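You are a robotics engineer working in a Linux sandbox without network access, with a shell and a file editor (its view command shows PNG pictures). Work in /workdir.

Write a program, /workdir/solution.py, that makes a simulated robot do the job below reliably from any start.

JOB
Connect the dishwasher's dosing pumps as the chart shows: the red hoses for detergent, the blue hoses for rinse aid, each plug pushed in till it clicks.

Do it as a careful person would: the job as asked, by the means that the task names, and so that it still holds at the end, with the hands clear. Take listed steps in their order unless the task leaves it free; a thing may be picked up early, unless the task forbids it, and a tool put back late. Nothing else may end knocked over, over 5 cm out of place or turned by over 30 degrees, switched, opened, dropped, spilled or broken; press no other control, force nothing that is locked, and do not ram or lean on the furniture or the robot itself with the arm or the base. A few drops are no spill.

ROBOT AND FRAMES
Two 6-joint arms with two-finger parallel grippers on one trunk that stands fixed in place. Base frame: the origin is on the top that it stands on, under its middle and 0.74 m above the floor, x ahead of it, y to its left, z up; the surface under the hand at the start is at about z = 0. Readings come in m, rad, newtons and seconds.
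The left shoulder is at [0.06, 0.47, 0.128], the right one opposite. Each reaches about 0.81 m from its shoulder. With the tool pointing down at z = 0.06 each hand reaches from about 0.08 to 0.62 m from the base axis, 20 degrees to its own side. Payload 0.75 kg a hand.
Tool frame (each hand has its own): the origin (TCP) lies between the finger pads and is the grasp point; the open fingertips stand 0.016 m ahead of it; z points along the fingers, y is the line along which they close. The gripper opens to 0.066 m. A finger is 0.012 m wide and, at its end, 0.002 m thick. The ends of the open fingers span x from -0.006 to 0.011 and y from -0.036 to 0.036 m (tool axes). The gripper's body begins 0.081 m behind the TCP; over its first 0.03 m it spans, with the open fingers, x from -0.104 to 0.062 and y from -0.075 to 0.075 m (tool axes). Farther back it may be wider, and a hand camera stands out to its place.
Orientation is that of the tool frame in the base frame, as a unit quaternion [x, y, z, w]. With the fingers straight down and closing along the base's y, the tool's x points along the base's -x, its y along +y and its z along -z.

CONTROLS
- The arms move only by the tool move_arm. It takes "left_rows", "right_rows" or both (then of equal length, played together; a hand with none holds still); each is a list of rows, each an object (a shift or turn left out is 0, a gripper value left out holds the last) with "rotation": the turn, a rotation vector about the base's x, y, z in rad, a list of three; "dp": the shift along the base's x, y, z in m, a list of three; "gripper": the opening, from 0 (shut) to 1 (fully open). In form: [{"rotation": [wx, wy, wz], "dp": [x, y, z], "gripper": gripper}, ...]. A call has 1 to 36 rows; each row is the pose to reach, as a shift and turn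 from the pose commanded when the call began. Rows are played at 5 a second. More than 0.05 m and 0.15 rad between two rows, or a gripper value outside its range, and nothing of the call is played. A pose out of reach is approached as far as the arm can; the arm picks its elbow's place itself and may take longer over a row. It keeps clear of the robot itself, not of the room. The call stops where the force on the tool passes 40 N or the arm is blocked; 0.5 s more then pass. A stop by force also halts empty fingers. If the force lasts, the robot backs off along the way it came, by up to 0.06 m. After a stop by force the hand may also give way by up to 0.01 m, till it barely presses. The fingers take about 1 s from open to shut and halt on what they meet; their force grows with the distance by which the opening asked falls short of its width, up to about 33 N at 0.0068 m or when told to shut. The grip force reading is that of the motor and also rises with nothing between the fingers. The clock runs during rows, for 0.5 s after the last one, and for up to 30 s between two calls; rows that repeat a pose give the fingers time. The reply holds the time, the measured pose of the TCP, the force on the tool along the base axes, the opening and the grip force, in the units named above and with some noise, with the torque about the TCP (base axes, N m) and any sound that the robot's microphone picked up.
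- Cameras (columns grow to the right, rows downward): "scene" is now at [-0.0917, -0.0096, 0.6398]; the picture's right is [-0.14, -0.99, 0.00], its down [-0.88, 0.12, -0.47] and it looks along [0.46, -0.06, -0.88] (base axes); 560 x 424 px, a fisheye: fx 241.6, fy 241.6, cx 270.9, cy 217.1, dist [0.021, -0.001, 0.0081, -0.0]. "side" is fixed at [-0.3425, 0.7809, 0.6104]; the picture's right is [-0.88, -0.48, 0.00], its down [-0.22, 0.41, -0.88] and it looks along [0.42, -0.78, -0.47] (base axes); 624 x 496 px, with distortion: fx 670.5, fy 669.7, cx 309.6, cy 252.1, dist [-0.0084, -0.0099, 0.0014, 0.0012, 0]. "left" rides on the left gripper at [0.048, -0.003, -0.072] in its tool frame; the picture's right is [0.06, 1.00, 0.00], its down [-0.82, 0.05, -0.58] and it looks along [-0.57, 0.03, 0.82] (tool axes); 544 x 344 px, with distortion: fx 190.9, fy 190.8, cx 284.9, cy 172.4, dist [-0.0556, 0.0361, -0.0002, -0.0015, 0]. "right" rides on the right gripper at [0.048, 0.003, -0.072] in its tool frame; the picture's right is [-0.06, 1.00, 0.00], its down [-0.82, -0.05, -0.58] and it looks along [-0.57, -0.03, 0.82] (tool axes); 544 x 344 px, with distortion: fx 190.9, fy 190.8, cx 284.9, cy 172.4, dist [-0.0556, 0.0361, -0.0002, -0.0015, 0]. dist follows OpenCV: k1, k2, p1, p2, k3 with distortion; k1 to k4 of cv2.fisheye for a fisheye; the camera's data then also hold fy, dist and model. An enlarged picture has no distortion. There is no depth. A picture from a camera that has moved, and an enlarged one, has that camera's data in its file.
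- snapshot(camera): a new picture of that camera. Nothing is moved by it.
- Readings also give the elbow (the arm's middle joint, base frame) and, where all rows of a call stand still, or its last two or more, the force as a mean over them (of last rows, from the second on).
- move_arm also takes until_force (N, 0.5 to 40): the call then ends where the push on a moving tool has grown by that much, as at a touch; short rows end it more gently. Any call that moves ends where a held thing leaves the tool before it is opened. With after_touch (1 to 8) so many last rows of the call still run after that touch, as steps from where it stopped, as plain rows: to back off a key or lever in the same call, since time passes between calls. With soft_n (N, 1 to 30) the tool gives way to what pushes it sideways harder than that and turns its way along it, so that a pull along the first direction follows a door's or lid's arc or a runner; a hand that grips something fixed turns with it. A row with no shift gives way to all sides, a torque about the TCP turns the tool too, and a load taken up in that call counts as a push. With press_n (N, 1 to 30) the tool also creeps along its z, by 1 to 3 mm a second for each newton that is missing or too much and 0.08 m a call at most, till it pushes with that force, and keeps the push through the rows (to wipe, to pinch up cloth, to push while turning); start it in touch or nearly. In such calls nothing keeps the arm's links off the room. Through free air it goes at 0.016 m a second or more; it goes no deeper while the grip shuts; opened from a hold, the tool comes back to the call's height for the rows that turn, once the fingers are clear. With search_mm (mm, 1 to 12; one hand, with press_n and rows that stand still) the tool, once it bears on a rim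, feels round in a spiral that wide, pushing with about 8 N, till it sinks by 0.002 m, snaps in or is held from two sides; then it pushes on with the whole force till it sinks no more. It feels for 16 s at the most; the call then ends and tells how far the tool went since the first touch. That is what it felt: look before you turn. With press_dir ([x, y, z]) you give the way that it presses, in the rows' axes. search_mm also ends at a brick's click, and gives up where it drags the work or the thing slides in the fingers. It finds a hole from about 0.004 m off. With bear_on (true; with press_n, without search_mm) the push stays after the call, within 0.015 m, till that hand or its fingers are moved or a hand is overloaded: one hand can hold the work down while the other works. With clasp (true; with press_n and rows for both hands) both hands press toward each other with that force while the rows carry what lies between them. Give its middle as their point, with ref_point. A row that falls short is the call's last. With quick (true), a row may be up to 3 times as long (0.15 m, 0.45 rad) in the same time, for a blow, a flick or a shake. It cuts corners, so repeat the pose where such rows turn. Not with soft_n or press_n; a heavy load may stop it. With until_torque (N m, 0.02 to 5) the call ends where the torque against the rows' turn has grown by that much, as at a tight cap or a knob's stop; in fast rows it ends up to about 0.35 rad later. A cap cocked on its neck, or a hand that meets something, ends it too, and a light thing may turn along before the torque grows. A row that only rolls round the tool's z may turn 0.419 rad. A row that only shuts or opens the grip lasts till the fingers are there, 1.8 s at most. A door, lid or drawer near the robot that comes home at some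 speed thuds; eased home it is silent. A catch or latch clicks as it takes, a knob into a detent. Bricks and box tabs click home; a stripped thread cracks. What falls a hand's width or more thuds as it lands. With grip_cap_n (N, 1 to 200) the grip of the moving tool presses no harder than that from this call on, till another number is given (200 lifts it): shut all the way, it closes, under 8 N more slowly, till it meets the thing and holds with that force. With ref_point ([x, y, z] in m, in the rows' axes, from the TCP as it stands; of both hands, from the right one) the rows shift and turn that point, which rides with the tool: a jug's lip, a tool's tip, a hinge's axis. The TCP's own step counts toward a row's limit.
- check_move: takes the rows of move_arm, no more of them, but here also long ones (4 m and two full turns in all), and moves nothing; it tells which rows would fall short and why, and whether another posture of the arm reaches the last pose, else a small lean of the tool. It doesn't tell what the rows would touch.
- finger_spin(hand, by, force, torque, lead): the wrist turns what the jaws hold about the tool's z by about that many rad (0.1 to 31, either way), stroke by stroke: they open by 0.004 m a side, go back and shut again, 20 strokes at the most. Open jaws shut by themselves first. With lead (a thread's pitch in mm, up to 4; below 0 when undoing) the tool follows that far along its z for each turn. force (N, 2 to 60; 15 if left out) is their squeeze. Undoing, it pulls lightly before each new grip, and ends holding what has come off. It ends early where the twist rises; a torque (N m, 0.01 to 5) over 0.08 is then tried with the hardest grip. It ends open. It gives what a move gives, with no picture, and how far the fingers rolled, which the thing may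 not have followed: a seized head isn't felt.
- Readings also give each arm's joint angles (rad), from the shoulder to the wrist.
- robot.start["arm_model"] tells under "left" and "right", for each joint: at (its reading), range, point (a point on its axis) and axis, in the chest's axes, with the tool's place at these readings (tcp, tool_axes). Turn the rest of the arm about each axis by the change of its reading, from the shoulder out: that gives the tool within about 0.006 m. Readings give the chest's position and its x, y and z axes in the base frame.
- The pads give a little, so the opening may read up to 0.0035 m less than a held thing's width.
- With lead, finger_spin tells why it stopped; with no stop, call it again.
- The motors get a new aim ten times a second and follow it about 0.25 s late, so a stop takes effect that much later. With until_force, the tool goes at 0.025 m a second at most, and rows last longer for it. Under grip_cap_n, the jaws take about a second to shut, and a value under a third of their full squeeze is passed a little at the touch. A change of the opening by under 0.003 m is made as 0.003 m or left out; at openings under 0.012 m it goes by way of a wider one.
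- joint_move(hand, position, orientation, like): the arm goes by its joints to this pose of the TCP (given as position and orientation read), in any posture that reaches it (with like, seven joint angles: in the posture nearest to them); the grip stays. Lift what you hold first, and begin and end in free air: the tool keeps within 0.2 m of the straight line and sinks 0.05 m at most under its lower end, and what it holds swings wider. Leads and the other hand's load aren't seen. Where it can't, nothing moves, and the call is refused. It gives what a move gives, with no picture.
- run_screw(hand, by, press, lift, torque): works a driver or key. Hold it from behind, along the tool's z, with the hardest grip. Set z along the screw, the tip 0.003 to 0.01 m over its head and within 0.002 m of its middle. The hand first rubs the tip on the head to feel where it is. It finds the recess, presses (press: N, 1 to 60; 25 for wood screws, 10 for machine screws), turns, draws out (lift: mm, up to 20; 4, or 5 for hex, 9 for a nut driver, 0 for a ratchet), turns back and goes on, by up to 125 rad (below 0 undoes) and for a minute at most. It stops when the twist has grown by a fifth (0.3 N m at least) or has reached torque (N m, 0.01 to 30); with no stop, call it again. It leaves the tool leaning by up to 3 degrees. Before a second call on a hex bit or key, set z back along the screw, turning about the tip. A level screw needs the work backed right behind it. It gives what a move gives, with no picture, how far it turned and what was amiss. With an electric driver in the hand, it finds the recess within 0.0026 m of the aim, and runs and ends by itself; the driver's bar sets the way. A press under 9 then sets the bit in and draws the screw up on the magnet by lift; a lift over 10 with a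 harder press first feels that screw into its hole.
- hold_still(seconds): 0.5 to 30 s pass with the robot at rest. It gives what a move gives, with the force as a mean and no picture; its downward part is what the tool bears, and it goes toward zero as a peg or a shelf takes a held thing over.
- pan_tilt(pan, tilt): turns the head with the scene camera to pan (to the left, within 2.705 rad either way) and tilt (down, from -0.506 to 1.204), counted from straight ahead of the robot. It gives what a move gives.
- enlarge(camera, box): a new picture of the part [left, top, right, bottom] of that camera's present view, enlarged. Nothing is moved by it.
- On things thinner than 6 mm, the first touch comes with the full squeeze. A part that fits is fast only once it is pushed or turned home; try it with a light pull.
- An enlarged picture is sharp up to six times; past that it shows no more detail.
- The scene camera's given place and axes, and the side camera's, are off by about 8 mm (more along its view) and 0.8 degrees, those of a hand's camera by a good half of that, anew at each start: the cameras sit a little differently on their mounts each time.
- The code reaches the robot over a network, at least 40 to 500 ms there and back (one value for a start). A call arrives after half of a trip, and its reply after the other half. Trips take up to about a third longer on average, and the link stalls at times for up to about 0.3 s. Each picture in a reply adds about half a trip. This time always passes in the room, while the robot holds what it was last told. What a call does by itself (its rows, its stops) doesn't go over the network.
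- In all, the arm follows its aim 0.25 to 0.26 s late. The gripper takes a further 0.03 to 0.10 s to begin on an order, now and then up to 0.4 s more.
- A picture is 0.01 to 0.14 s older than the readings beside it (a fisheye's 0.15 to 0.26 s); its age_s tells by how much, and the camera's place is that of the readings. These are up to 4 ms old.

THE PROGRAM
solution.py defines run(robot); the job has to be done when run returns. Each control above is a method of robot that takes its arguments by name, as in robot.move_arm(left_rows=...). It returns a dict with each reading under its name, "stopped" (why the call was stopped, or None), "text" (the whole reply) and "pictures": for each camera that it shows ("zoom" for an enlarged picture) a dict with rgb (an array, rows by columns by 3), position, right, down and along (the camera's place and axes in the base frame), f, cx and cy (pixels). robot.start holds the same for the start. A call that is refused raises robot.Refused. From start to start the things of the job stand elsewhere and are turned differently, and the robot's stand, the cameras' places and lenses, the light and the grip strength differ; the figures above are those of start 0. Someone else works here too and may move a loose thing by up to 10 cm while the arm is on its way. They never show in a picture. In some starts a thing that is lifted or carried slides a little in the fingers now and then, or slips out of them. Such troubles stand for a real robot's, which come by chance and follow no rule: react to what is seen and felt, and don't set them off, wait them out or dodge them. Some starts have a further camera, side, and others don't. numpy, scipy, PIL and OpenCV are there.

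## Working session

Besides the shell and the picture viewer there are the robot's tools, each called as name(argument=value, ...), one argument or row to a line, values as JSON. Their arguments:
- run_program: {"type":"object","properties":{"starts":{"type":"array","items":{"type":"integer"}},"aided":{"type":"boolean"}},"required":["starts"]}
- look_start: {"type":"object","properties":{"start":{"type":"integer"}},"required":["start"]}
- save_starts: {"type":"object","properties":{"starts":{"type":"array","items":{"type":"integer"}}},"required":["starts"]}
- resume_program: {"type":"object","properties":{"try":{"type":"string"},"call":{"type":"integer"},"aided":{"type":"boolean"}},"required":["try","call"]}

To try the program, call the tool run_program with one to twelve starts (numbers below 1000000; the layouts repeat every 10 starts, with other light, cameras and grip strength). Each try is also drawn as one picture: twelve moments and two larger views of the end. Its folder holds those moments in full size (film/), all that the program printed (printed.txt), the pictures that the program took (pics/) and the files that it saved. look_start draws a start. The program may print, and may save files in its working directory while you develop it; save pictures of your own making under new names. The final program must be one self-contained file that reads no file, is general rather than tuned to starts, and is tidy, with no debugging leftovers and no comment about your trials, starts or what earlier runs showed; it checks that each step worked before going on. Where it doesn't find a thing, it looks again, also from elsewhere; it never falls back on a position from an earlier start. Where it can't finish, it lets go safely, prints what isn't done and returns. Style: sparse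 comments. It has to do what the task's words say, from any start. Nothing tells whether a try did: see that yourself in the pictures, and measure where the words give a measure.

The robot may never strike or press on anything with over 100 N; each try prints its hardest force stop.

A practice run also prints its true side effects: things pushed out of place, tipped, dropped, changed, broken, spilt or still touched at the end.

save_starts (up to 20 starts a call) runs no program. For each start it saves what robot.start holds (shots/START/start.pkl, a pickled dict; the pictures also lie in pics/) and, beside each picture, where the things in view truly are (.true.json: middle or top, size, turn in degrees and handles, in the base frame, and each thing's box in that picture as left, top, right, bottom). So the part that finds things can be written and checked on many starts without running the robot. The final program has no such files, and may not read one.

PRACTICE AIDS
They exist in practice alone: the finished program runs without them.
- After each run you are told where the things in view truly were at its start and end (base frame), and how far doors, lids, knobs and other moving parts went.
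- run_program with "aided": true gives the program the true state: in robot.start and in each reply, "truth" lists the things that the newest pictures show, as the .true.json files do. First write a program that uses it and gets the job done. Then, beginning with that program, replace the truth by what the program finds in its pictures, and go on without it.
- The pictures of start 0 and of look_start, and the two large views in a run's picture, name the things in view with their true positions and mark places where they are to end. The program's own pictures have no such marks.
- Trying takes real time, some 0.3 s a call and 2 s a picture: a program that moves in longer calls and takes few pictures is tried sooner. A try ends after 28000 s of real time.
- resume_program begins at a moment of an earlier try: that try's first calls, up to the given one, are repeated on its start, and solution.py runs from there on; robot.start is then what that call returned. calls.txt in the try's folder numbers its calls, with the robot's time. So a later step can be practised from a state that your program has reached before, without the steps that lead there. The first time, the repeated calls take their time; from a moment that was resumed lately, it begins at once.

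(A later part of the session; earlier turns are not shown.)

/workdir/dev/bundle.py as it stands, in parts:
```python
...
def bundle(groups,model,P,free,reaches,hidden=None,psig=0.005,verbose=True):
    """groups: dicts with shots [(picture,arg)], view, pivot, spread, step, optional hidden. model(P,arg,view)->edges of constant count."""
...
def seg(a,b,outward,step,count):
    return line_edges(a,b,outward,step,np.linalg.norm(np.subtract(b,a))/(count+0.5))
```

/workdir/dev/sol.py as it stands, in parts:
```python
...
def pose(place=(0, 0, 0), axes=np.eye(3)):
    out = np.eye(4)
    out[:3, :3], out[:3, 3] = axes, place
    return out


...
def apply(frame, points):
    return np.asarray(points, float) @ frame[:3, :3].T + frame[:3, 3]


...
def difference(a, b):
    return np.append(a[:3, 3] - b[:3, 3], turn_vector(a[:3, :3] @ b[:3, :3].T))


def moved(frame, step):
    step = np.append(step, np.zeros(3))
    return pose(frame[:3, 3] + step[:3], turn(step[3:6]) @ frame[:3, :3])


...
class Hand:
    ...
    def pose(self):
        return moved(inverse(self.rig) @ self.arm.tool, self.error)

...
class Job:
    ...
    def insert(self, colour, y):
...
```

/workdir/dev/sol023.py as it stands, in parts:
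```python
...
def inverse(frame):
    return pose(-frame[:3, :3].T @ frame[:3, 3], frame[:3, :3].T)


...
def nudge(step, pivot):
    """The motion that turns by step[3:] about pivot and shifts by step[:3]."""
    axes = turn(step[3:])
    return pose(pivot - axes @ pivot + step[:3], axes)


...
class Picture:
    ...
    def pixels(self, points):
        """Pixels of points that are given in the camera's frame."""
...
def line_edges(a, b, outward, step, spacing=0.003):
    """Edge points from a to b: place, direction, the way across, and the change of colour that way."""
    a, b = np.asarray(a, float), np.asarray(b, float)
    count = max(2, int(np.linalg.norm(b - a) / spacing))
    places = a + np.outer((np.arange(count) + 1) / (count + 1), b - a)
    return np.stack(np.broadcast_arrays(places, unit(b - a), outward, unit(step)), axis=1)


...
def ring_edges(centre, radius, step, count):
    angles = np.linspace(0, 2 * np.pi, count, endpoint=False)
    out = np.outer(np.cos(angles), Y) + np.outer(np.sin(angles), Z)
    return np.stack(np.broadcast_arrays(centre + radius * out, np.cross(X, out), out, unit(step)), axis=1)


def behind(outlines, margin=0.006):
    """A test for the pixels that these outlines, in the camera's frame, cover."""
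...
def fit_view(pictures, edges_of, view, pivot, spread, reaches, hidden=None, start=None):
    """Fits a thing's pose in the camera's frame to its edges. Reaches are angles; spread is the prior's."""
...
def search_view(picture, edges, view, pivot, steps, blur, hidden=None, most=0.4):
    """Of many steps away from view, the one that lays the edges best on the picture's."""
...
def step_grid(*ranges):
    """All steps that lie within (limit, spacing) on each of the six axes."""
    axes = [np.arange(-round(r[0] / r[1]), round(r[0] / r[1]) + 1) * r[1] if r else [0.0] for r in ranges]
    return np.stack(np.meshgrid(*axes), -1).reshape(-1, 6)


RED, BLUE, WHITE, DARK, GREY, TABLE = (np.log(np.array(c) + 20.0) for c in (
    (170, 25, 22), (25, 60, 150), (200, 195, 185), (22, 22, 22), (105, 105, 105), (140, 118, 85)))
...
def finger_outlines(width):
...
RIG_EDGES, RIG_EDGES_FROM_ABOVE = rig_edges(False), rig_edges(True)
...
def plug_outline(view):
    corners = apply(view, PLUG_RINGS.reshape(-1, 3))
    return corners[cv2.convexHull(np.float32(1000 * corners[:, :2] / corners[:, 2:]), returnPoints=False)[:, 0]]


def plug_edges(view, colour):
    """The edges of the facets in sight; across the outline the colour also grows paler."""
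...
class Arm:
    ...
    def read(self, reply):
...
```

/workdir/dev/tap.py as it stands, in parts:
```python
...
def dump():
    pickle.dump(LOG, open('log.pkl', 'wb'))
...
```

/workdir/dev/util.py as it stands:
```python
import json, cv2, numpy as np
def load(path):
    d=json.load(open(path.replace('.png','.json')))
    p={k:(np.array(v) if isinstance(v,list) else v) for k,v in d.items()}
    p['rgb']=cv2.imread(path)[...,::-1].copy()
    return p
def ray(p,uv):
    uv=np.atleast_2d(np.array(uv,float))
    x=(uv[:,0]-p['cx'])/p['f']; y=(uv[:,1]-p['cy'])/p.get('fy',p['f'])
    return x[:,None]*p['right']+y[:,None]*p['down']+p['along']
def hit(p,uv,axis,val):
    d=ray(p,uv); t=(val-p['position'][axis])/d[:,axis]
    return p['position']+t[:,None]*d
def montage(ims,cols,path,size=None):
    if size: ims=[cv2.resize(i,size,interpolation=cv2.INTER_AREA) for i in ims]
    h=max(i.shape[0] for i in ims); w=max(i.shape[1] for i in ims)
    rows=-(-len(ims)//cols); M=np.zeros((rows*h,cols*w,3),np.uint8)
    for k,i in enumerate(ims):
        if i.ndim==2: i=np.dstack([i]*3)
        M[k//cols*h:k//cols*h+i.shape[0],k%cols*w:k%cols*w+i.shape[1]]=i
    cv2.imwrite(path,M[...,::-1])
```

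View /workdir/pics/a.png

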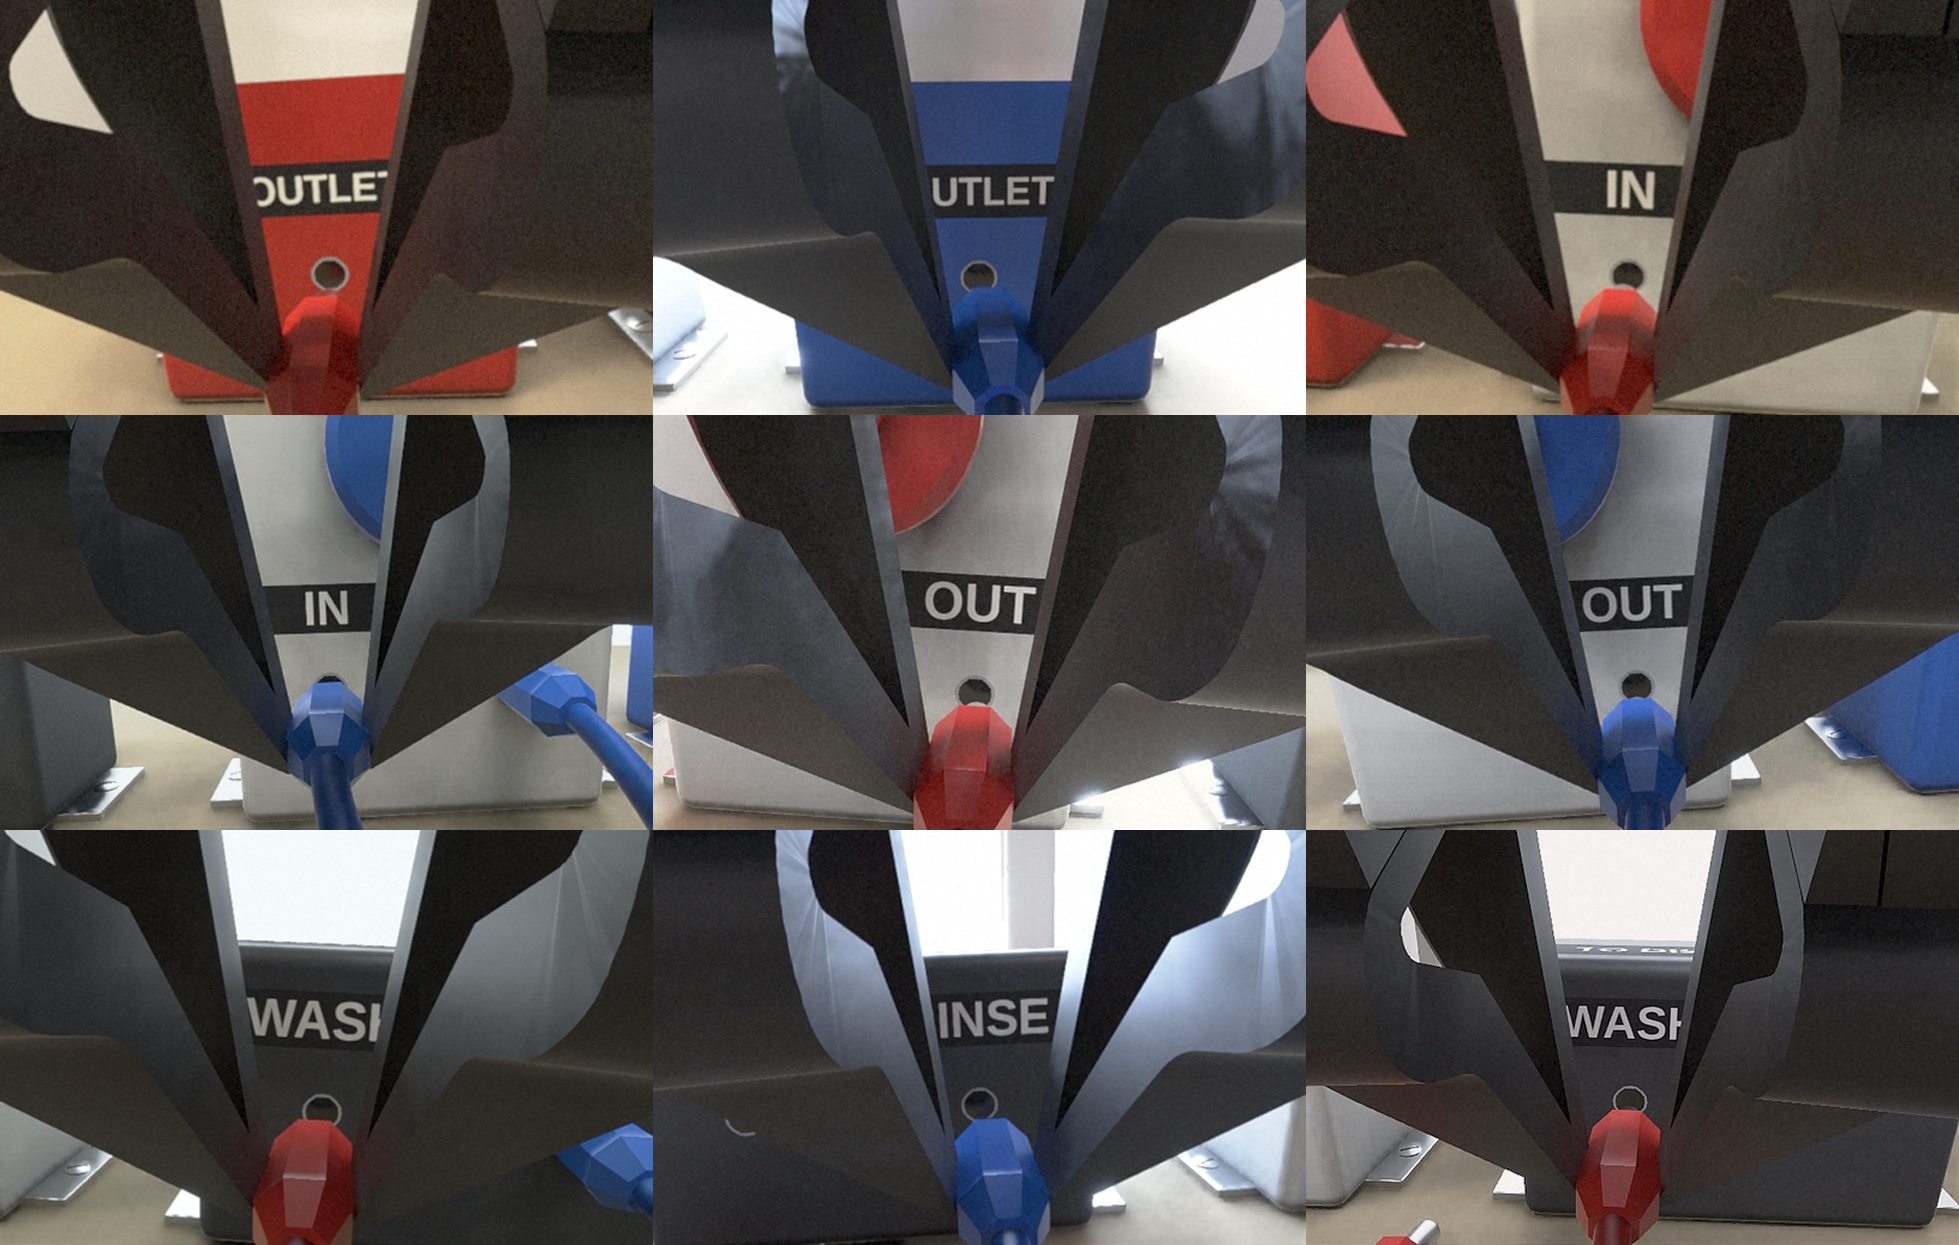

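```bash
cd /workdir && cat > dev/q8.py <<'E'
import sys,pickle; sys.path.insert(0,'dev')
from util import *
from sol import *
np.set_printoptions(precision=1,suppress=True,linewidth=200)
D=sum((pickle.load(open(f'dev/d023_{s}.pkl','rb')) for s in (0,5,6,9)),[])
G=[d for d in D if d['kind']=='rig' and d['held'] is not None]
def err(p,truth,s):
    x0=0.25 if s==6 else 0.3
    T=[t for t in truth if 'plug' in t['name']]; t=min(T,key=lambda t:np.linalg.norm(np.array(t['centre'])-[x0,.02,0]-p[:3,3]))
    return (p[:3,3]+[x0,.02,0]-t['centre'])*1000
if __name__=='__main__':
  for s in (0,5,6,9):
    L=pickle.load(open(f'runs/023_start{s}/log.pkl','rb'))
    for d in G:
        if d['s']!=s or d['doubt']>0.002: continue
        e=err(d['after']@d['held'],d['truth'],s); side=d['side']
        rd=lambda r:pose(r[side+'_position'],Rotation.from_quat(r[side+'_orientation']).as_matrix())
        k=d['i']
        while L[k][0]!='move_arm': k-=1
        Es=[]; r0=rd(L[k][2])
        for j in range(d['i']+1,d['i']+9):
            if L[j][0]!='move_arm': break
            p=moved(d['after'],difference(rd(L[j][2]),r0))@d['held']
            if apply(p,.024*X)[0]<0.001: Es.append(err(p,L[j][2]['truth'],s))
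        print(s,side[0],d['around'][1],'sight',e,'then',len(Es),np.mean(Es,0) if Es else '', 'diff',np.mean(Es,0)-e if Es else '')
E
python3 dev/q8.py
```

```text
0 l 0.33 sight [-1.1 -0.4  0.8] then 5 [-0.6  0.1  0.8] diff [ 0.5  0.5 -0. ]
0 l 0.199 sight [-0.4  0.3  0.4] then 5 [-0.3  0.2  0.8] diff [ 0.1 -0.1  0.4]
0 l 0.03 sight [ 0.1 -0.2  1.1] then 4 [0.7 0.4 1. ] diff [ 0.5  0.6 -0.2]
0 l 0.145 sight [-0.4  0.1  0.7] then 6 [-0.2 -0.2  1.3] diff [ 0.2 -0.4  0.6]
0 r -0.33 sight [-0.1  0.9  0.6] then 6 [-0.4  0.5  0.9] diff [-0.3 -0.4  0.3]
0 r -0.33 sight [-0.2 -0.1  1.3] then 5 [-0.9  0.3  0.6] diff [-0.7  0.4 -0.7]
0 r -0.145 sight [-1.   0.   1.1] then 4 [-0.7  0.5  0.7] diff [ 0.2  0.4 -0.3]
0 r -0.199 sight [ 0.3 -0.3  1.1] then 5 [-0.3 -0.3  1.2] diff [-0.6  0.   0.1]
0 r -0.03 sight [0.5 0.  0.5] then 6 [ 0.1 -0.6  0.8] diff [-0.4 -0.7  0.4]
5 l 0.199 sight [0.2 0.6 0.5] then 8 [-0.   1.1 -0.1] diff [-0.2  0.5 -0.6]
5 l 0.33 sight [ 2.4  0.7 -0.6] then 8 [ 1.2  1.2 -1.2] diff [-1.2  0.5 -0.5]
5 l 0.33 sight [ 1.4  0.6 -0.6] then 8 [ 0.7 -0.1 -1. ] diff [-0.7 -0.7 -0.3]
5 l 0.33 sight [ 1.9  0.2 -0.5] then 6 [ 1.5  0.6 -0.7] diff [-0.4  0.4 -0.2]
5 l 0.33 sight [ 2.   0.3 -0.3] then 8 [ 1.1 -1.2 -0.4] diff [-0.9 -1.5 -0.1]
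5 l 0.33 sight [ 1.6  0.  -0.3] then 6 [ 1.7  0.1 -0.7] diff [ 0.1  0.1 -0.5]
5 l 0.33 sight [ 1.5  0.  -0.7] then 5 [ 1.8  0.8 -1. ] diff [ 0.2  0.8 -0.3]
5 l 0.33 sight [ 1.4 -0.2 -0.5] then 5 [ 1.8  0.2 -0.6] diff [ 0.4  0.5 -0.1]
5 l 0.33 sight [ 1.7  0.5 -0.6] then 5 [ 1.2 -0.1 -0.8] diff [-0.5 -0.6 -0.1]
5 l 0.03 sight [-0.2 -0.6 -1.1] then 3 [ 0.5 -0.1 -0.8] diff [0.7 0.5 0.3]
5 l 0.145 sight [-1.8 -0.3  0.3] then 5 [-1.2 -0.5 -0.3] diff [ 0.6 -0.2 -0.5]
5 r -0.03 sight [ 0.2 -0.6  0.8] then 7 [0.1 0.1 0.4] diff [-0.1  0.7 -0.4]
5 r -0.199 sight [ 1.4 -0.9  0.7] then 6 [ 1.4 -0.7  0.9] diff [0.1 0.2 0.2]
5 r -0.145 sight [-0.5 -0.1  1. ] then 4 [-0.4  0.2  1.3] diff [0.2 0.3 0.2]
5 r -0.145 sight [-0.6  0.2  0.6] then 5 [-0.3  0.   1. ] diff [ 0.3 -0.2  0.5]
5 r -0.33 sight [ 0.8 -0.5  0.9] then 2 [ 0.5 -0.8  0.8] diff [-0.3 -0.3 -0.1]
6 r -0.03 sight [ 0.5 -0.3  0.7] then 3 [ 0.1 -0.3  0.3] diff [-0.4 -0.  -0.3]
6 r -0.199 sight [-0.3  0.1  0.7] then 8 [-1.3 -0.7  0.9] diff [-1.  -0.8  0.2]
6 l 0.03 sight [ 0.5 -0.2 -0.1] then 5 [0.5 0.  0.4] diff [0.  0.2 0.5]
6 l 0.145 sight [-1.   0.3  0.9] then 3 [-0.6  0.1  0.9] diff [ 0.3 -0.2 -0. ]
6 l 0.33 sight [-0.   0.6  0.9] then 3 [-0.2  0.6  1. ] diff [-0.1  0.   0.1]
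6 l 0.199 sight [0.4 0.3 0.5] then 6 [ 0.4 -1.   0.8] diff [ 0.  -1.3  0.3]
6 r -0.33 sight [-0.1 -0.6  0.5] then 2 [-0.8 -1.   0.5] diff [-0.7 -0.3 -0. ]
6 r -0.145 sight [-0.6 -0.3  0.2] then 8 [-1.1 -0.   0.7] diff [-0.5  0.2  0.5]
9 r -0.145 sight [-0.4  0.3  0.3] then 8 [-0.3  0.4  0.7] diff [0.1 0.  0.4]
9 r -0.33 sight [-0.1  0.5  0.9] then 8 [-0.2  0.8  0.5] diff [-0.1  0.3 -0.4]
9 r -0.33 sight [-0.5 -0.3  0.3] then 6 [ 0.2 -0.1  0.8] diff [0.7 0.3 0.5]
9 r -0.199 sight [-0.7  0.1  0.6] then 6 [-0.1  0.1  1.1] diff [ 0.6 -0.1  0.5]
9 r -0.03 sight [ 2.  -0.5  1.2] then 6 [ 1.9 -0.5  0.8] diff [-0.1 -0.  -0.4]
9 l 0.03 sight [1.2 0.1 0.7] then 8 [ 0.6 -0.2 -0.1] diff [-0.6 -0.3 -0.8]
9 l 0.145 sight [-0.9 -0.3  1.1] then 6 [-0.6 -0.1  1. ] diff [ 0.3  0.2 -0.1]
9 l 0.33 sight [ 0.1 -0.3  1.2] then 7 [-0.3 -0.3  1.1] diff [-0.4  0.  -0.1]
```

```bash
cd /workdir && cat > dev/q9.py <<'E'
from q8 import *
P=[d for d in D if d['kind']=='plug' and d['held'] is not None and d['s']==5 and d['colour']=='red']
for d in P[:8]+P[-6:]:
    pic=Picture(load(d['file'])); v=d['view']@d['out']; o=np.zeros(3); s=''
    for sp,re in (([.01]*3+[.2]*3,[.015,.01,.005,.005,.003,.003]),):
        f=fit_view([pic],lambda v:plug_edges(v,'red'),v,o,sp,re)
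        s+=f'{(inverse(v)@f.view)[:3,3]*1000} {f.share:.2f} {f.doubt*1000}'
    print(d['i'],d['file'][-14:],pic.focal,v[:3,3]*1000,s,err(d['out'],d['truth'],5))
D0=[d for d in pickle.load(open('dev/q3.pkl','rb')) if d['s']=='5' and d['colour']=='red' and d['held'] is not None]
for d in D0[:5]:
    pic=Picture(load(d['file'])); print(d['i'],pic.focal,(d['view']@d['new'])[:3,3]*1000,d['share'], d['tool_view'][:3,3]*1000)
print(P[0]['tool_view'][:3,3]*1000)
for r in ('020','023'):
    L=pickle.load(open(f'runs/{r}_start5/log.pkl','rb')); print(L[0][2]['left_position'],L[0][2]['left_joint angles'])
E
cd dev && python3 -c "
import os;os.chdir('/workdir');exec(open('dev/q9.py').read().replace('from q8','import sys;sys.path.insert(0,\"dev\")\nfrom q8'))"
```

```text
36 s/043_zoom.png [893.8 893.8] [  2.3 -14.2 109.4] [-0.  0.  0.] 0.73 [0.1 0.  0.1 3.1 1.8 1. ] [ 0.4 -1.1 -1.3]
39 s/047_zoom.png [893.8 893.8] [  2.4 -14.2 109.4] [-0.  0.  0.] 0.79 [0.1 0.  0.1 3.  1.7 0.9] [-0.4 -0.  -1.1]
43 s/051_zoom.png [893.8 893.8] [  2.4 -14.1 109.4] [-0. -0.  0.] 0.78 [0.1 0.  0.1 3.  1.8 0.9] [0.4 0.5 0.7]
80 s/095_zoom.png [893.8 893.8] [  2.4 -13.4 110. ] [-0.1  0.   0. ] 0.68 [0.1 0.  0.1 3.1 2.  1. ] [-0.2  0.7 -1.1]
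84 s/100_zoom.png [893.8 893.8] [  2.4 -13.4 110. ] [-0. -0.  0.] 0.69 [0.1 0.  0.1 3.2 2.  1. ] [1.4 2.4 1.5]
88 s/104_zoom.png [893.8 893.8] [  2.4 -13.4 110.1] [-0.1 -0.   0. ] 0.66 [0.1 0.  0.1 3.3 2.  1.1] [ 2.1  0.8 -0.7]
113 s/133_zoom.png [893.8 893.8] [  2.4 -14.  110.1] [-0.1 -0.   0. ] 0.62 [0.1 0.  0.1 3.3 2.  1.1] [ 1.5  0.6 -0.4]
132 s/154_zoom.png [893.8 893.8] [  2.4 -13.9 109.9] [-0.1 -0.   0. ] 0.61 [0.1 0.  0.1 3.4 2.1 1.1] [ 1.4 -0.2 -0.3]
314 s/352_zoom.png [893.7 893.7] [  2.4 -14.2 109.3] [-0.1 -0.   0. ] 0.76 [0.1 0.  0.1 3.1 1.8 1. ] [-3.2 -5.8 -1.1]
317 s/355_zoom.png [893.8 893.8] [  2.4 -14.1 109.4] [-0.1 -0.   0. ] 0.78 [0.1 0.  0.1 3.  1.8 0.9] [-1.7 -5.2 -0.7]
320 s/358_zoom.png [893.8 893.8] [  2.4 -14.1 109.4] [-0.1 -0.   0. ] 0.79 [0.1 0.  0.1 3.  1.8 0.9] [-0.3 -0.4 -1.3]
350 s/390_zoom.png [893.8 893.8] [  2.4 -15.  109.6] [-0.1 -0.   0. ] 0.73 [0.1 0.  0.  2.9 1.8 1. ] [-3.3 -1.7 -2.1]
353 s/393_zoom.png [893.8 893.8] [  2.4 -15.  109.6] [-0.1 -0.   0. ] 0.75 [0.1 0.  0.  2.9 1.6 1. ] [-1.4 -3.1 -0.4]
359 s/399_zoom.png [893.8 893.8] [  2.4 -15.  109.7] [-0.1 -0.   0. ] 0.75 [0.1 0.  0.  2.9 1.6 1. ] [-1.9  0.  -0. ]
36 [893.8 893.8] [  2.6 -14.3 108.6] 0.908508983584752 [ 2.4 -6.2 95.5]
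39 [902. 902.] [  2.6 -14.4 108.8] 0.9445254597511104 [ 2.4 -6.2 95.5]
42 [902. 902.] [  2.6 -14.3 108.7] 0.9147471781472523 [ 2.4 -6.2 95.5]
76 [893.8 893.8] [  2.4 -13.9 110.7] 0.7946609753692225 [ 2.4 -6.2 95.5]
80 [893.7 893.7] [  2.4 -13.8 110.7] 0.7804262754399215 [ 2.4 -6.2 95.5]
[ 2.4 -6.2 95.6]
[0.287, 0.2078, 0.3056] [0.857, -0.002, 0.0, 1.312, 0.002, 1.84, 0.855]
[0.287, 0.2078, 0.3056] [0.857, -0.002, 0.0, 1.312, 0.002, 1.84, 0.855]
```

```bash
cd /workdir && cat > dev/q10.py <<'E'
import sys; sys.path.insert(0,'dev')
from q8 import *
from bundle import bundle,seg
np.set_printoptions(precision=2,suppress=True,linewidth=200)
N=np.zeros(3)
def model(P,y0,view):
    side=np.sign(y0); colour=RED if side>0 else BLUE; E=[]
    kind='c' if abs(y0)>0.3 else 'p' if abs(y0)>0.1 else 'b'
    mid={'c':0.33*side,'p':0.172*side,'b':0}[kind]; face={'c':colour,'p':WHITE,'b':DARK}[kind]
    g=lambda k:P[kind+k]
    for y in {'c':[mid],'p':[mid-.027,mid+.027],'b':[-.03,.03]}[kind]:
        st=(GREY if face is DARK else face)-DARK
        E+=[seg([g('lx'),y-.02,g('l0')],[g('lx'),y+.02,g('l0')],-Z,st,20),seg([g('lx'),y-.02,g('l1')],[g('lx'),y+.02,g('l1')],Z,st,20)]
        c=np.array([g('rx'),y,g('rz')])
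        E.append(ring_edges(c,g('r0'),GREY-DARK,24))
        if kind!='p': E.append(ring_edges(c,g('r1'),face-GREY,24))
        if kind=='b':
            E+=[seg([g('lx'),y-.018,g('t0')],[g('lx'),y+.018,g('t0')],-Z,DARK-WHITE,18),seg([g('lx'),y-.018,g('t1')],[g('lx'),y+.018,g('t1')],Z,DARK-WHITE,18)]
    for s in (1,-1): E.append(seg([g('sx'),mid+s*g('sy'),0.007],[g('sx'),mid+s*g('sy'),0.06],s*Y,N if kind=='p' else TABLE-face,36))
    if kind=='c': E.append(seg([g('lx'),mid-.04,g('w')],[g('lx'),mid+.04,g('w')],-Z,colour-WHITE,30))
    if kind=='p': E.append(ring_edges(np.array([g('ox'),mid,g('oz')]),g('or'),WHITE-colour,64))
    return np.concatenate(E)
P={}
for k,sy in (('c',.05),('p',.054),('b',.062)):
    P.update({k+'lx':0,k+'l0':.0556,k+'l1':.0684,k+'rx':0,k+'rz':.04,k+'r0':.0039,k+'r1':.0047,k+'sx':.003,k+'sy':sy})
P.update(bt0=.058,bt1=.0664,cw=.0869,pox=-.0076,poz=.1009); P['por']=.0259
def hide(d):
    v=d['tool_view']@d['held']
    hose=apply(v,[[-.024,.005,0.003],[-.024,-.005,0.003],[-.05,-.008,-.03],[-.05,.008,-.03]])
    return behind([apply(d['tool_view'],o) for o in finger_outlines(d['width'])]+[plug_outline(v),hose])
if __name__=='__main__':
  for kind,sel in (('c',lambda y:abs(y)>.3),('p',lambda y:.1<abs(y)<.3),('b',lambda y:abs(y)<.1)):
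    GG=[]
    for d in G:
        if not sel(d['around'][1]): continue
        if d['s']==5 and d['i']>130 and d['i']<300: continue
        e=err(d['after']@d['held'],d['truth'],d['s'])/1000; p=moved(d['after'],-e*0+0)
        GG.append(dict(shots=[(Picture(load(f)),d['around'][1]) for f in (d['files'][0],d['prev'])],view=d['tool_view']@inverse(moved(d['after'],-e)),pivot=(p@d['held'])[:3,3],spread=[.0004]*3+[.03]*3,step=np.r_[-e,0,0,0],hidden=hide(d),d=d))
    free=[k for k in P if k[0]==kind and k not in('pr1',)]
    P=bundle(GG,model,P,free,[.012,.008,.008,.005,.005,.004,.003,.003],psig=0.002)
    S=np.array([g['step'] for g in GG]); print(kind,len(GG),S.mean(0)*1000,S.std(0)*1000)
    ims=[]
    for g in GG[::max(1,len(GG)//3)][:3]:
        p,a=g['shots'][0]; v=g['view']@nudge(g['step'],g['pivot']); k=1.2
        im=cv2.resize((255*(p.rgb/255)**0.6).astype('u1'),None,fx=k,fy=k,interpolation=cv2.INTER_CUBIC)
        for u in (p.pixels(apply(v,model(P,a,v)[:,0]))+0.5)*k-0.5: cv2.circle(im,tuple(np.round(u*16).astype(int)),10,(0,255,0),-1,cv2.LINE_AA,4)
        ims.append(im[::-1,::-1])
    montage(ims,3,f'pics/k{kind}.png')
  pickle.dump(P,open('dev/q10.pkl','wb'))
  cv2.imwrite('pics/a.png',np.vstack([cv2.imread(f'pics/k{k}.png') for k in 'cpb']))
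E
python3 dev/q10.py | grep -v "^0.0"
```

```text
{'clx': (0.52, 0.96), 'cl0': (54.65, 0.34), 'cl1': (67.59, 0.27), 'crx': (0.03, 0.89), 'crz': (39.0, 0.39), 'cr0': (3.95, 0.03), 'cr1': (4.76, 0.03), 'csx': (3.62, 1.2), 'csy': (49.63, 0.42), 'cw': (86.14, 0.24)}
c 19 [ 0.   -0.02 -0.01  0.4  -4.4  -1.99] [ 0.2   0.14  0.12  1.87 11.77  5.1 ]
{'plx': (-0.24, 0.49), 'pl0': (55.05, 0.19), 'pl1': (67.87, 0.17), 'prx': (-0.28, 0.33), 'prz': (39.42, 0.19), 'pr0': (3.99, 0.01), 'psx': (2.9, 0.33), 'psy': (53.53, 0.11), 'pox': (-7.04, 0.67), 'poz': (100.53, 0.18), 'por': (25.86, 0.08)}
p 31 [-0.    0.03 -0.    1.13  4.34  1.26] [0.15 0.21 0.1  3.33 6.69 8.45]
{'blx': (-0.32, 0.68), 'bl0': (54.94, 0.29), 'bl1': (67.89, 0.26), 'brx': (-0.19, 0.45), 'brz': (39.37, 0.29), 'br0': (3.94, 0.02), 'br1': (4.73, 0.02), 'bsx': (2.95, 0.56), 'bsy': (61.89, 0.2), 'bt0': (57.38, 0.29), 'bt1': (65.79, 0.27)}
b 16 [-0.    0.02 -0.01 -0.47  0.33  3.33] [ 0.16  0.15  0.13  4.62 16.29  6.8 ]
```

View /workdir/pics/a.png

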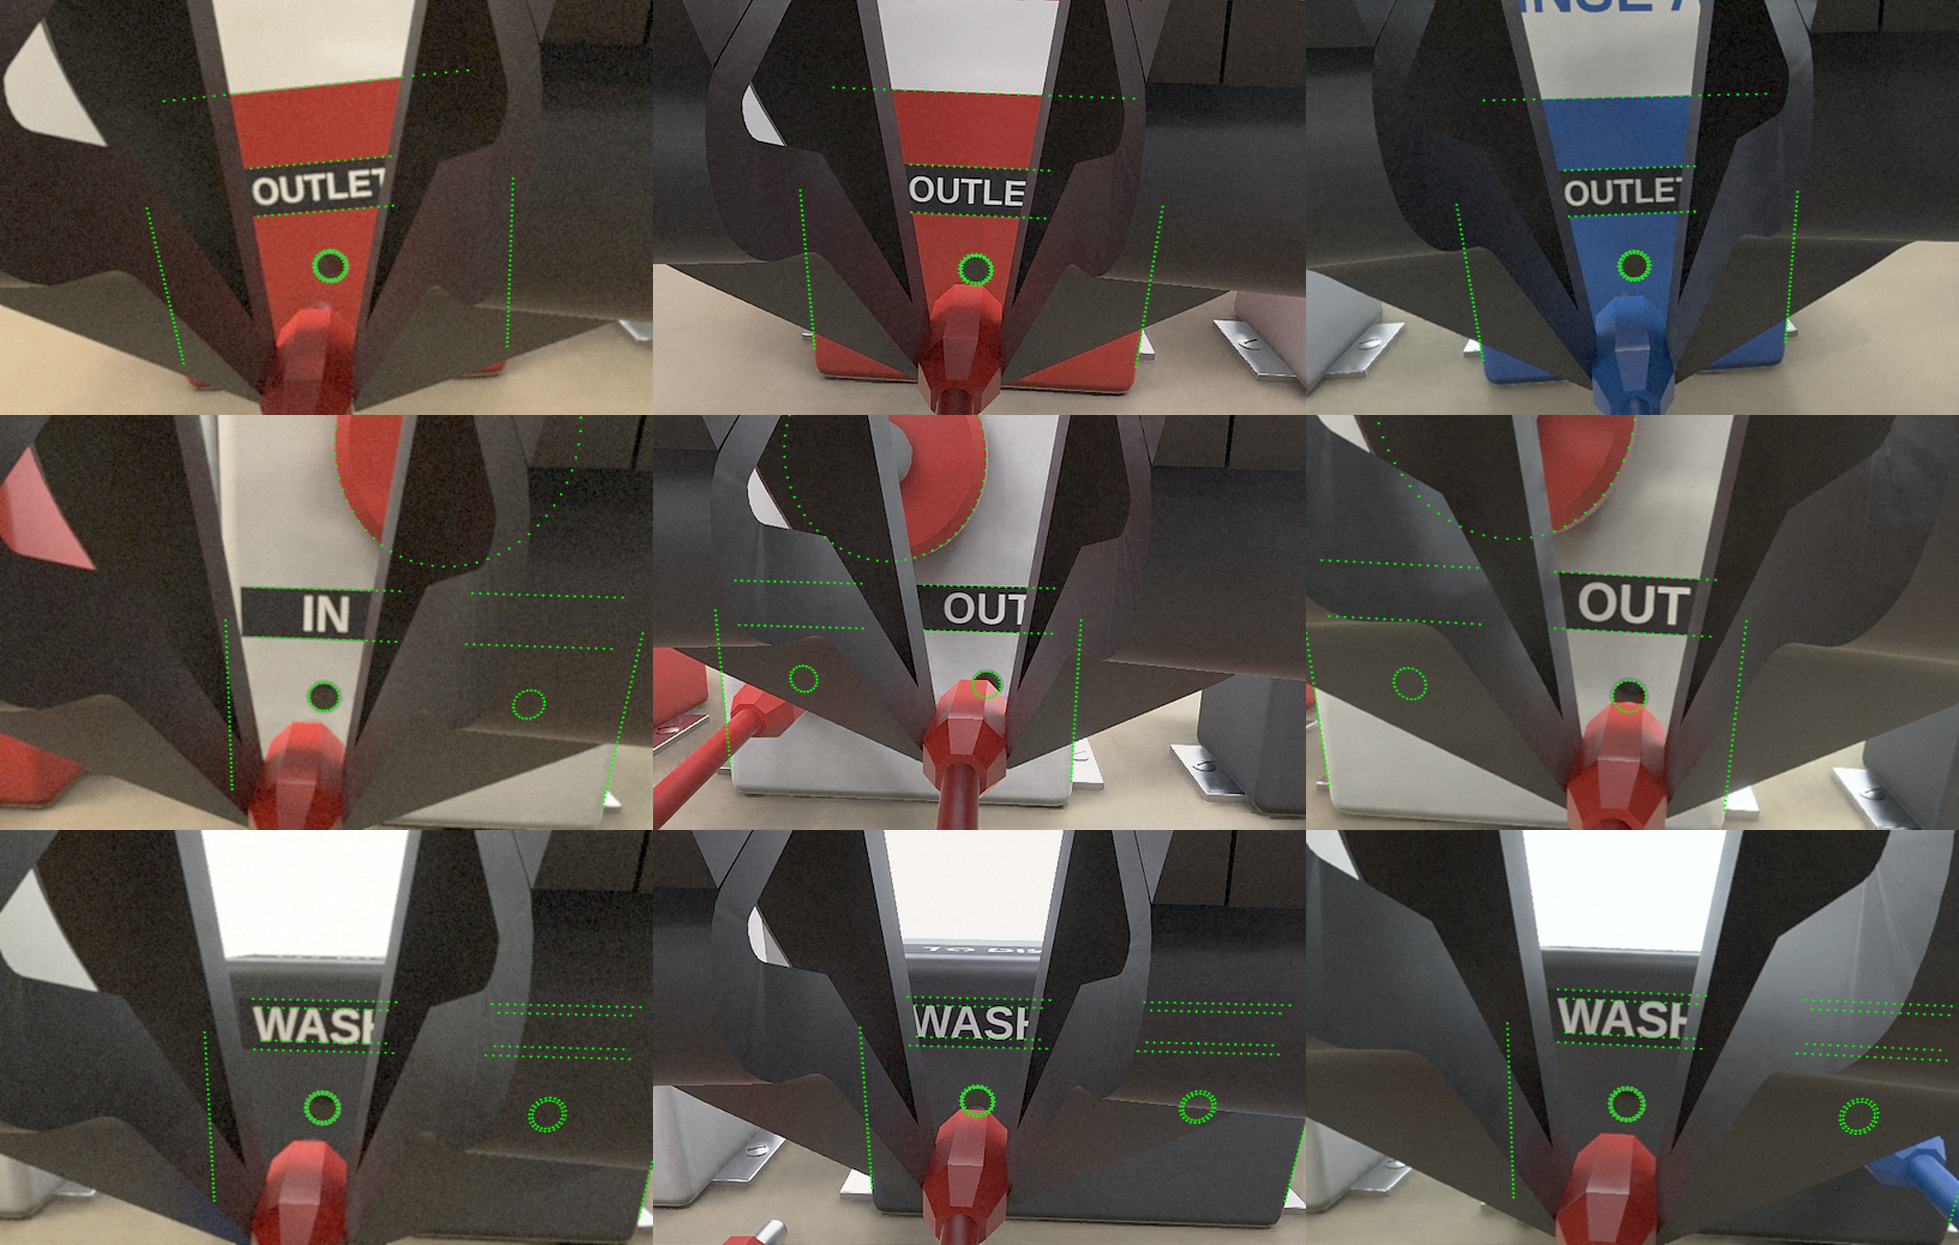

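```bash
cd /workdir && cat > dev/q11.py <<'E'
import sys; sys.path.insert(0,'dev')
from q10 import *
import functools
P=pickle.load(open('dev/q10.pkl','rb'))
for k in 'cpb': P.update({k+'lx':0,k+'l0':.0556,k+'l1':.0685,k+'rx':0,k+'rz':.04,k+'r0':.00396,k+'r1':.00474,k+'sx':.003})
P.update(cw=.0868,pox=-.007,poz=.1011,bt0=.058,bt1=.0664,csy=.0497,psy=.05355,bsy=.0619)
pic=functools.lru_cache(999)(lambda f:Picture(load(f)))
def base(y0):
    side=np.sign(y0); colour=RED if side>0 else BLUE
    y,half,z,face=(side*.33,.045,.0017,colour) if abs(y0)>.3 else (side*.172,.05,.003,WHITE) if abs(y0)>.1 else (0,.057,.002,DARK)
    return line_edges([0.001, y - half, z], [0.001, y + half, z], -Z, TABLE - face)
def runv(name,edges_of,both,rot=3):
    rows=[]; last=None
    for d in G:
        if d['s']==5 and 130<d['i']<300: continue
        y=d['around'][1]; pose0=d['pose']
        if d['doubt']<0.002 and last is not None: pose0=moved(d['reading'],last)
        view=d['tool_view']@inverse(pose0); E=edges_of(y,pose0); pics=[pic(d['files'][0])]+[pic(d['prev'])]*both; doubt=d['doubt']; tcp=pose0[:3,3]; h=hide(d); far=.08-tcp[0]
        steps = step_grid((doubt / 2, doubt / 4), *[(2 * doubt, min(0.01 * far, doubt / 3))] * 2, 0, 0, 0)
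        start = search_view(pics[0], E, view, tcp, steps, 1.3, h)
        f=fit_view(pics,lambda _:E,view,tcp,[doubt]*3+[rot*doubt]*3,[0.015, 0.01, 0.007, 0.005, 0.003],h,start)
        after=inverse(f.view)@d['tool_view']; last=difference(after,d['reading']); p=after@d['held']
        T=min((t for t in d['truth'] if 'plug' in t['name']),key=lambda t:abs(t['centre'][1]-.02-y)+abs(t['centre'][2]-.04))
        rows.append([abs(y),doubt,*err(p,d['truth'],d['s']),np.degrees(np.arcsin(p[2,0]))-(T['tilt']-90)*(1 if abs(T['yaw']+90)<45 else -1),f.share,f.count])
    R=np.array(rows); print(name)
    for n,m in (('can',R[:,0]>.3),('pump',(R[:,0]>.1)&(R[:,0]<.3)),('block',R[:,0]<.1)):
        m&=R[:,1]<.002; print('  ',n,m.sum(),R[m,2:6].mean(0),R[m,2:6].std(0),R[m,2:5].min(0),R[m,2:5].max(0),R[m,6:].min(0))
if __name__=='__main__':
  runv('old',lambda y,p:RIG_EDGES[abs(RIG_EDGES[:,0,1]-p[1,3])<1.3*(.08-p[0,3])],0)
  runv('new',lambda y,p:model(P,y,None),0)
  runv('new both',lambda y,p:model(P,y,None),1)
  runv('new+base both',lambda y,p:np.concatenate([model(P,y,None),base(y)]),1)
  runv('new both rot1.5',lambda y,p:model(P,y,None),1,1.5)
  runv('new both rot6',lambda y,p:model(P,y,None),1,6)
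E
python3 dev/q11.py
```

```text
old
   can 11 [ 0.23  0.09  0.56 -0.27] [0.93 0.56 0.62 1.1 ] [-1.12 -0.65 -0.65] [2.39 0.92 1.29] [ 0.65 45.12]
   pump 16 [-0.4   0.02  0.67 -0.64] [0.68 0.34 0.3  0.66] [-1.76 -0.85  0.18] [1.36 0.56 1.13] [ 0.63 35.09]
   block 8 [ 0.6  -0.27  0.47 -0.27] [0.64 0.24 0.7  0.86] [-0.2  -0.58 -1.08] [1.98 0.09 1.19] [ 0.48 41.65]
new
   can 11 [ 0.24  0.15  0.9  -0.74] [0.62 0.54 0.51 1.01] [-0.72 -0.54  0.2 ] [1.4  1.06 1.86] [ 0.65 66.  ]
   pump 16 [ 0.   -0.03  0.43 -0.24] [0.46 0.29 0.31 0.72] [-0.67 -0.45 -0.1 ] [0.99 0.54 0.89] [ 0.61 52.79]
   block 8 [ 0.3  -0.06  0.6  -0.33] [0.57 0.33 0.64 0.86] [-1.   -0.42 -0.72] [1.1  0.47 1.48] [ 0.54 59.22]
new both
   can 11 [ 0.3   0.28  0.82 -0.65] [0.66 0.52 0.48 0.92] [-1.22 -0.43  0.27] [1.52 1.17 1.69] [ 0.55 70.64]
   pump 16 [-0.01 -0.07  0.41 -0.25] [0.43 0.29 0.33 0.72] [-0.66 -0.5  -0.12] [0.73 0.48 0.89] [ 0.65 65.14]
   block 8 [ 0.   -0.16  0.67 -0.37] [0.64 0.29 0.63 0.86] [-1.34 -0.49 -0.6 ] [0.72 0.39 1.57] [ 0.6  82.19]
new+base both
   can 11 [ 0.55  0.36  0.77 -0.63] [0.75 0.69 0.56 1.21] [-0.94 -0.34 -0.12] [1.91 1.75 1.56] [ 0.49 91.48]
   pump 16 [ 0.    0.    0.98 -1.21] [0.47 0.31 0.33 0.63] [-1.01 -0.53  0.44] [0.81 0.46 1.67] [ 0.61 74.68]
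   block 8 [-0.08 -0.09  0.48 -0.05] [0.55 0.29 0.82 0.92] [-0.93 -0.4  -1.57] [0.76 0.44 1.09] [ 0.58 96.2 ]
new both rot1.5
   can 11 [ 0.06  0.11  0.72 -0.41] [0.65 0.36 0.47 0.98] [-1.37 -0.45  0.13] [1.23 0.68 1.55] [ 0.53 66.52]
   pump 16 [-0.25 -0.04  0.46 -0.28] [0.81 0.35 0.32 0.73] [-2.53 -0.7  -0.18] [1.1  0.6  0.89] [ 0.35 40.81]
   block 8 [ 0.   -0.19  0.66 -0.35] [0.65 0.33 0.66 0.92] [-1.33 -0.53 -0.69] [0.85 0.34 1.57] [ 0.57 81.19]
new both rot6
   can 11 [ 0.52  0.18  1.03 -1.03] [0.58 0.77 0.57 0.95] [-0.45 -0.96  0.23] [1.72 1.32 2.08] [ 0.62 77.46]
   pump 16 [-0.04 -0.07  0.36 -0.15] [0.4  0.28 0.31 0.68] [-0.65 -0.5  -0.16] [0.71 0.47 0.84] [ 0.65 66.38]
   block 8 [ 0.06 -0.15  0.7  -0.45] [0.55 0.28 0.58 0.76] [-1.   -0.44 -0.44] [0.78 0.39 1.54] [ 0.6  82.02]
```

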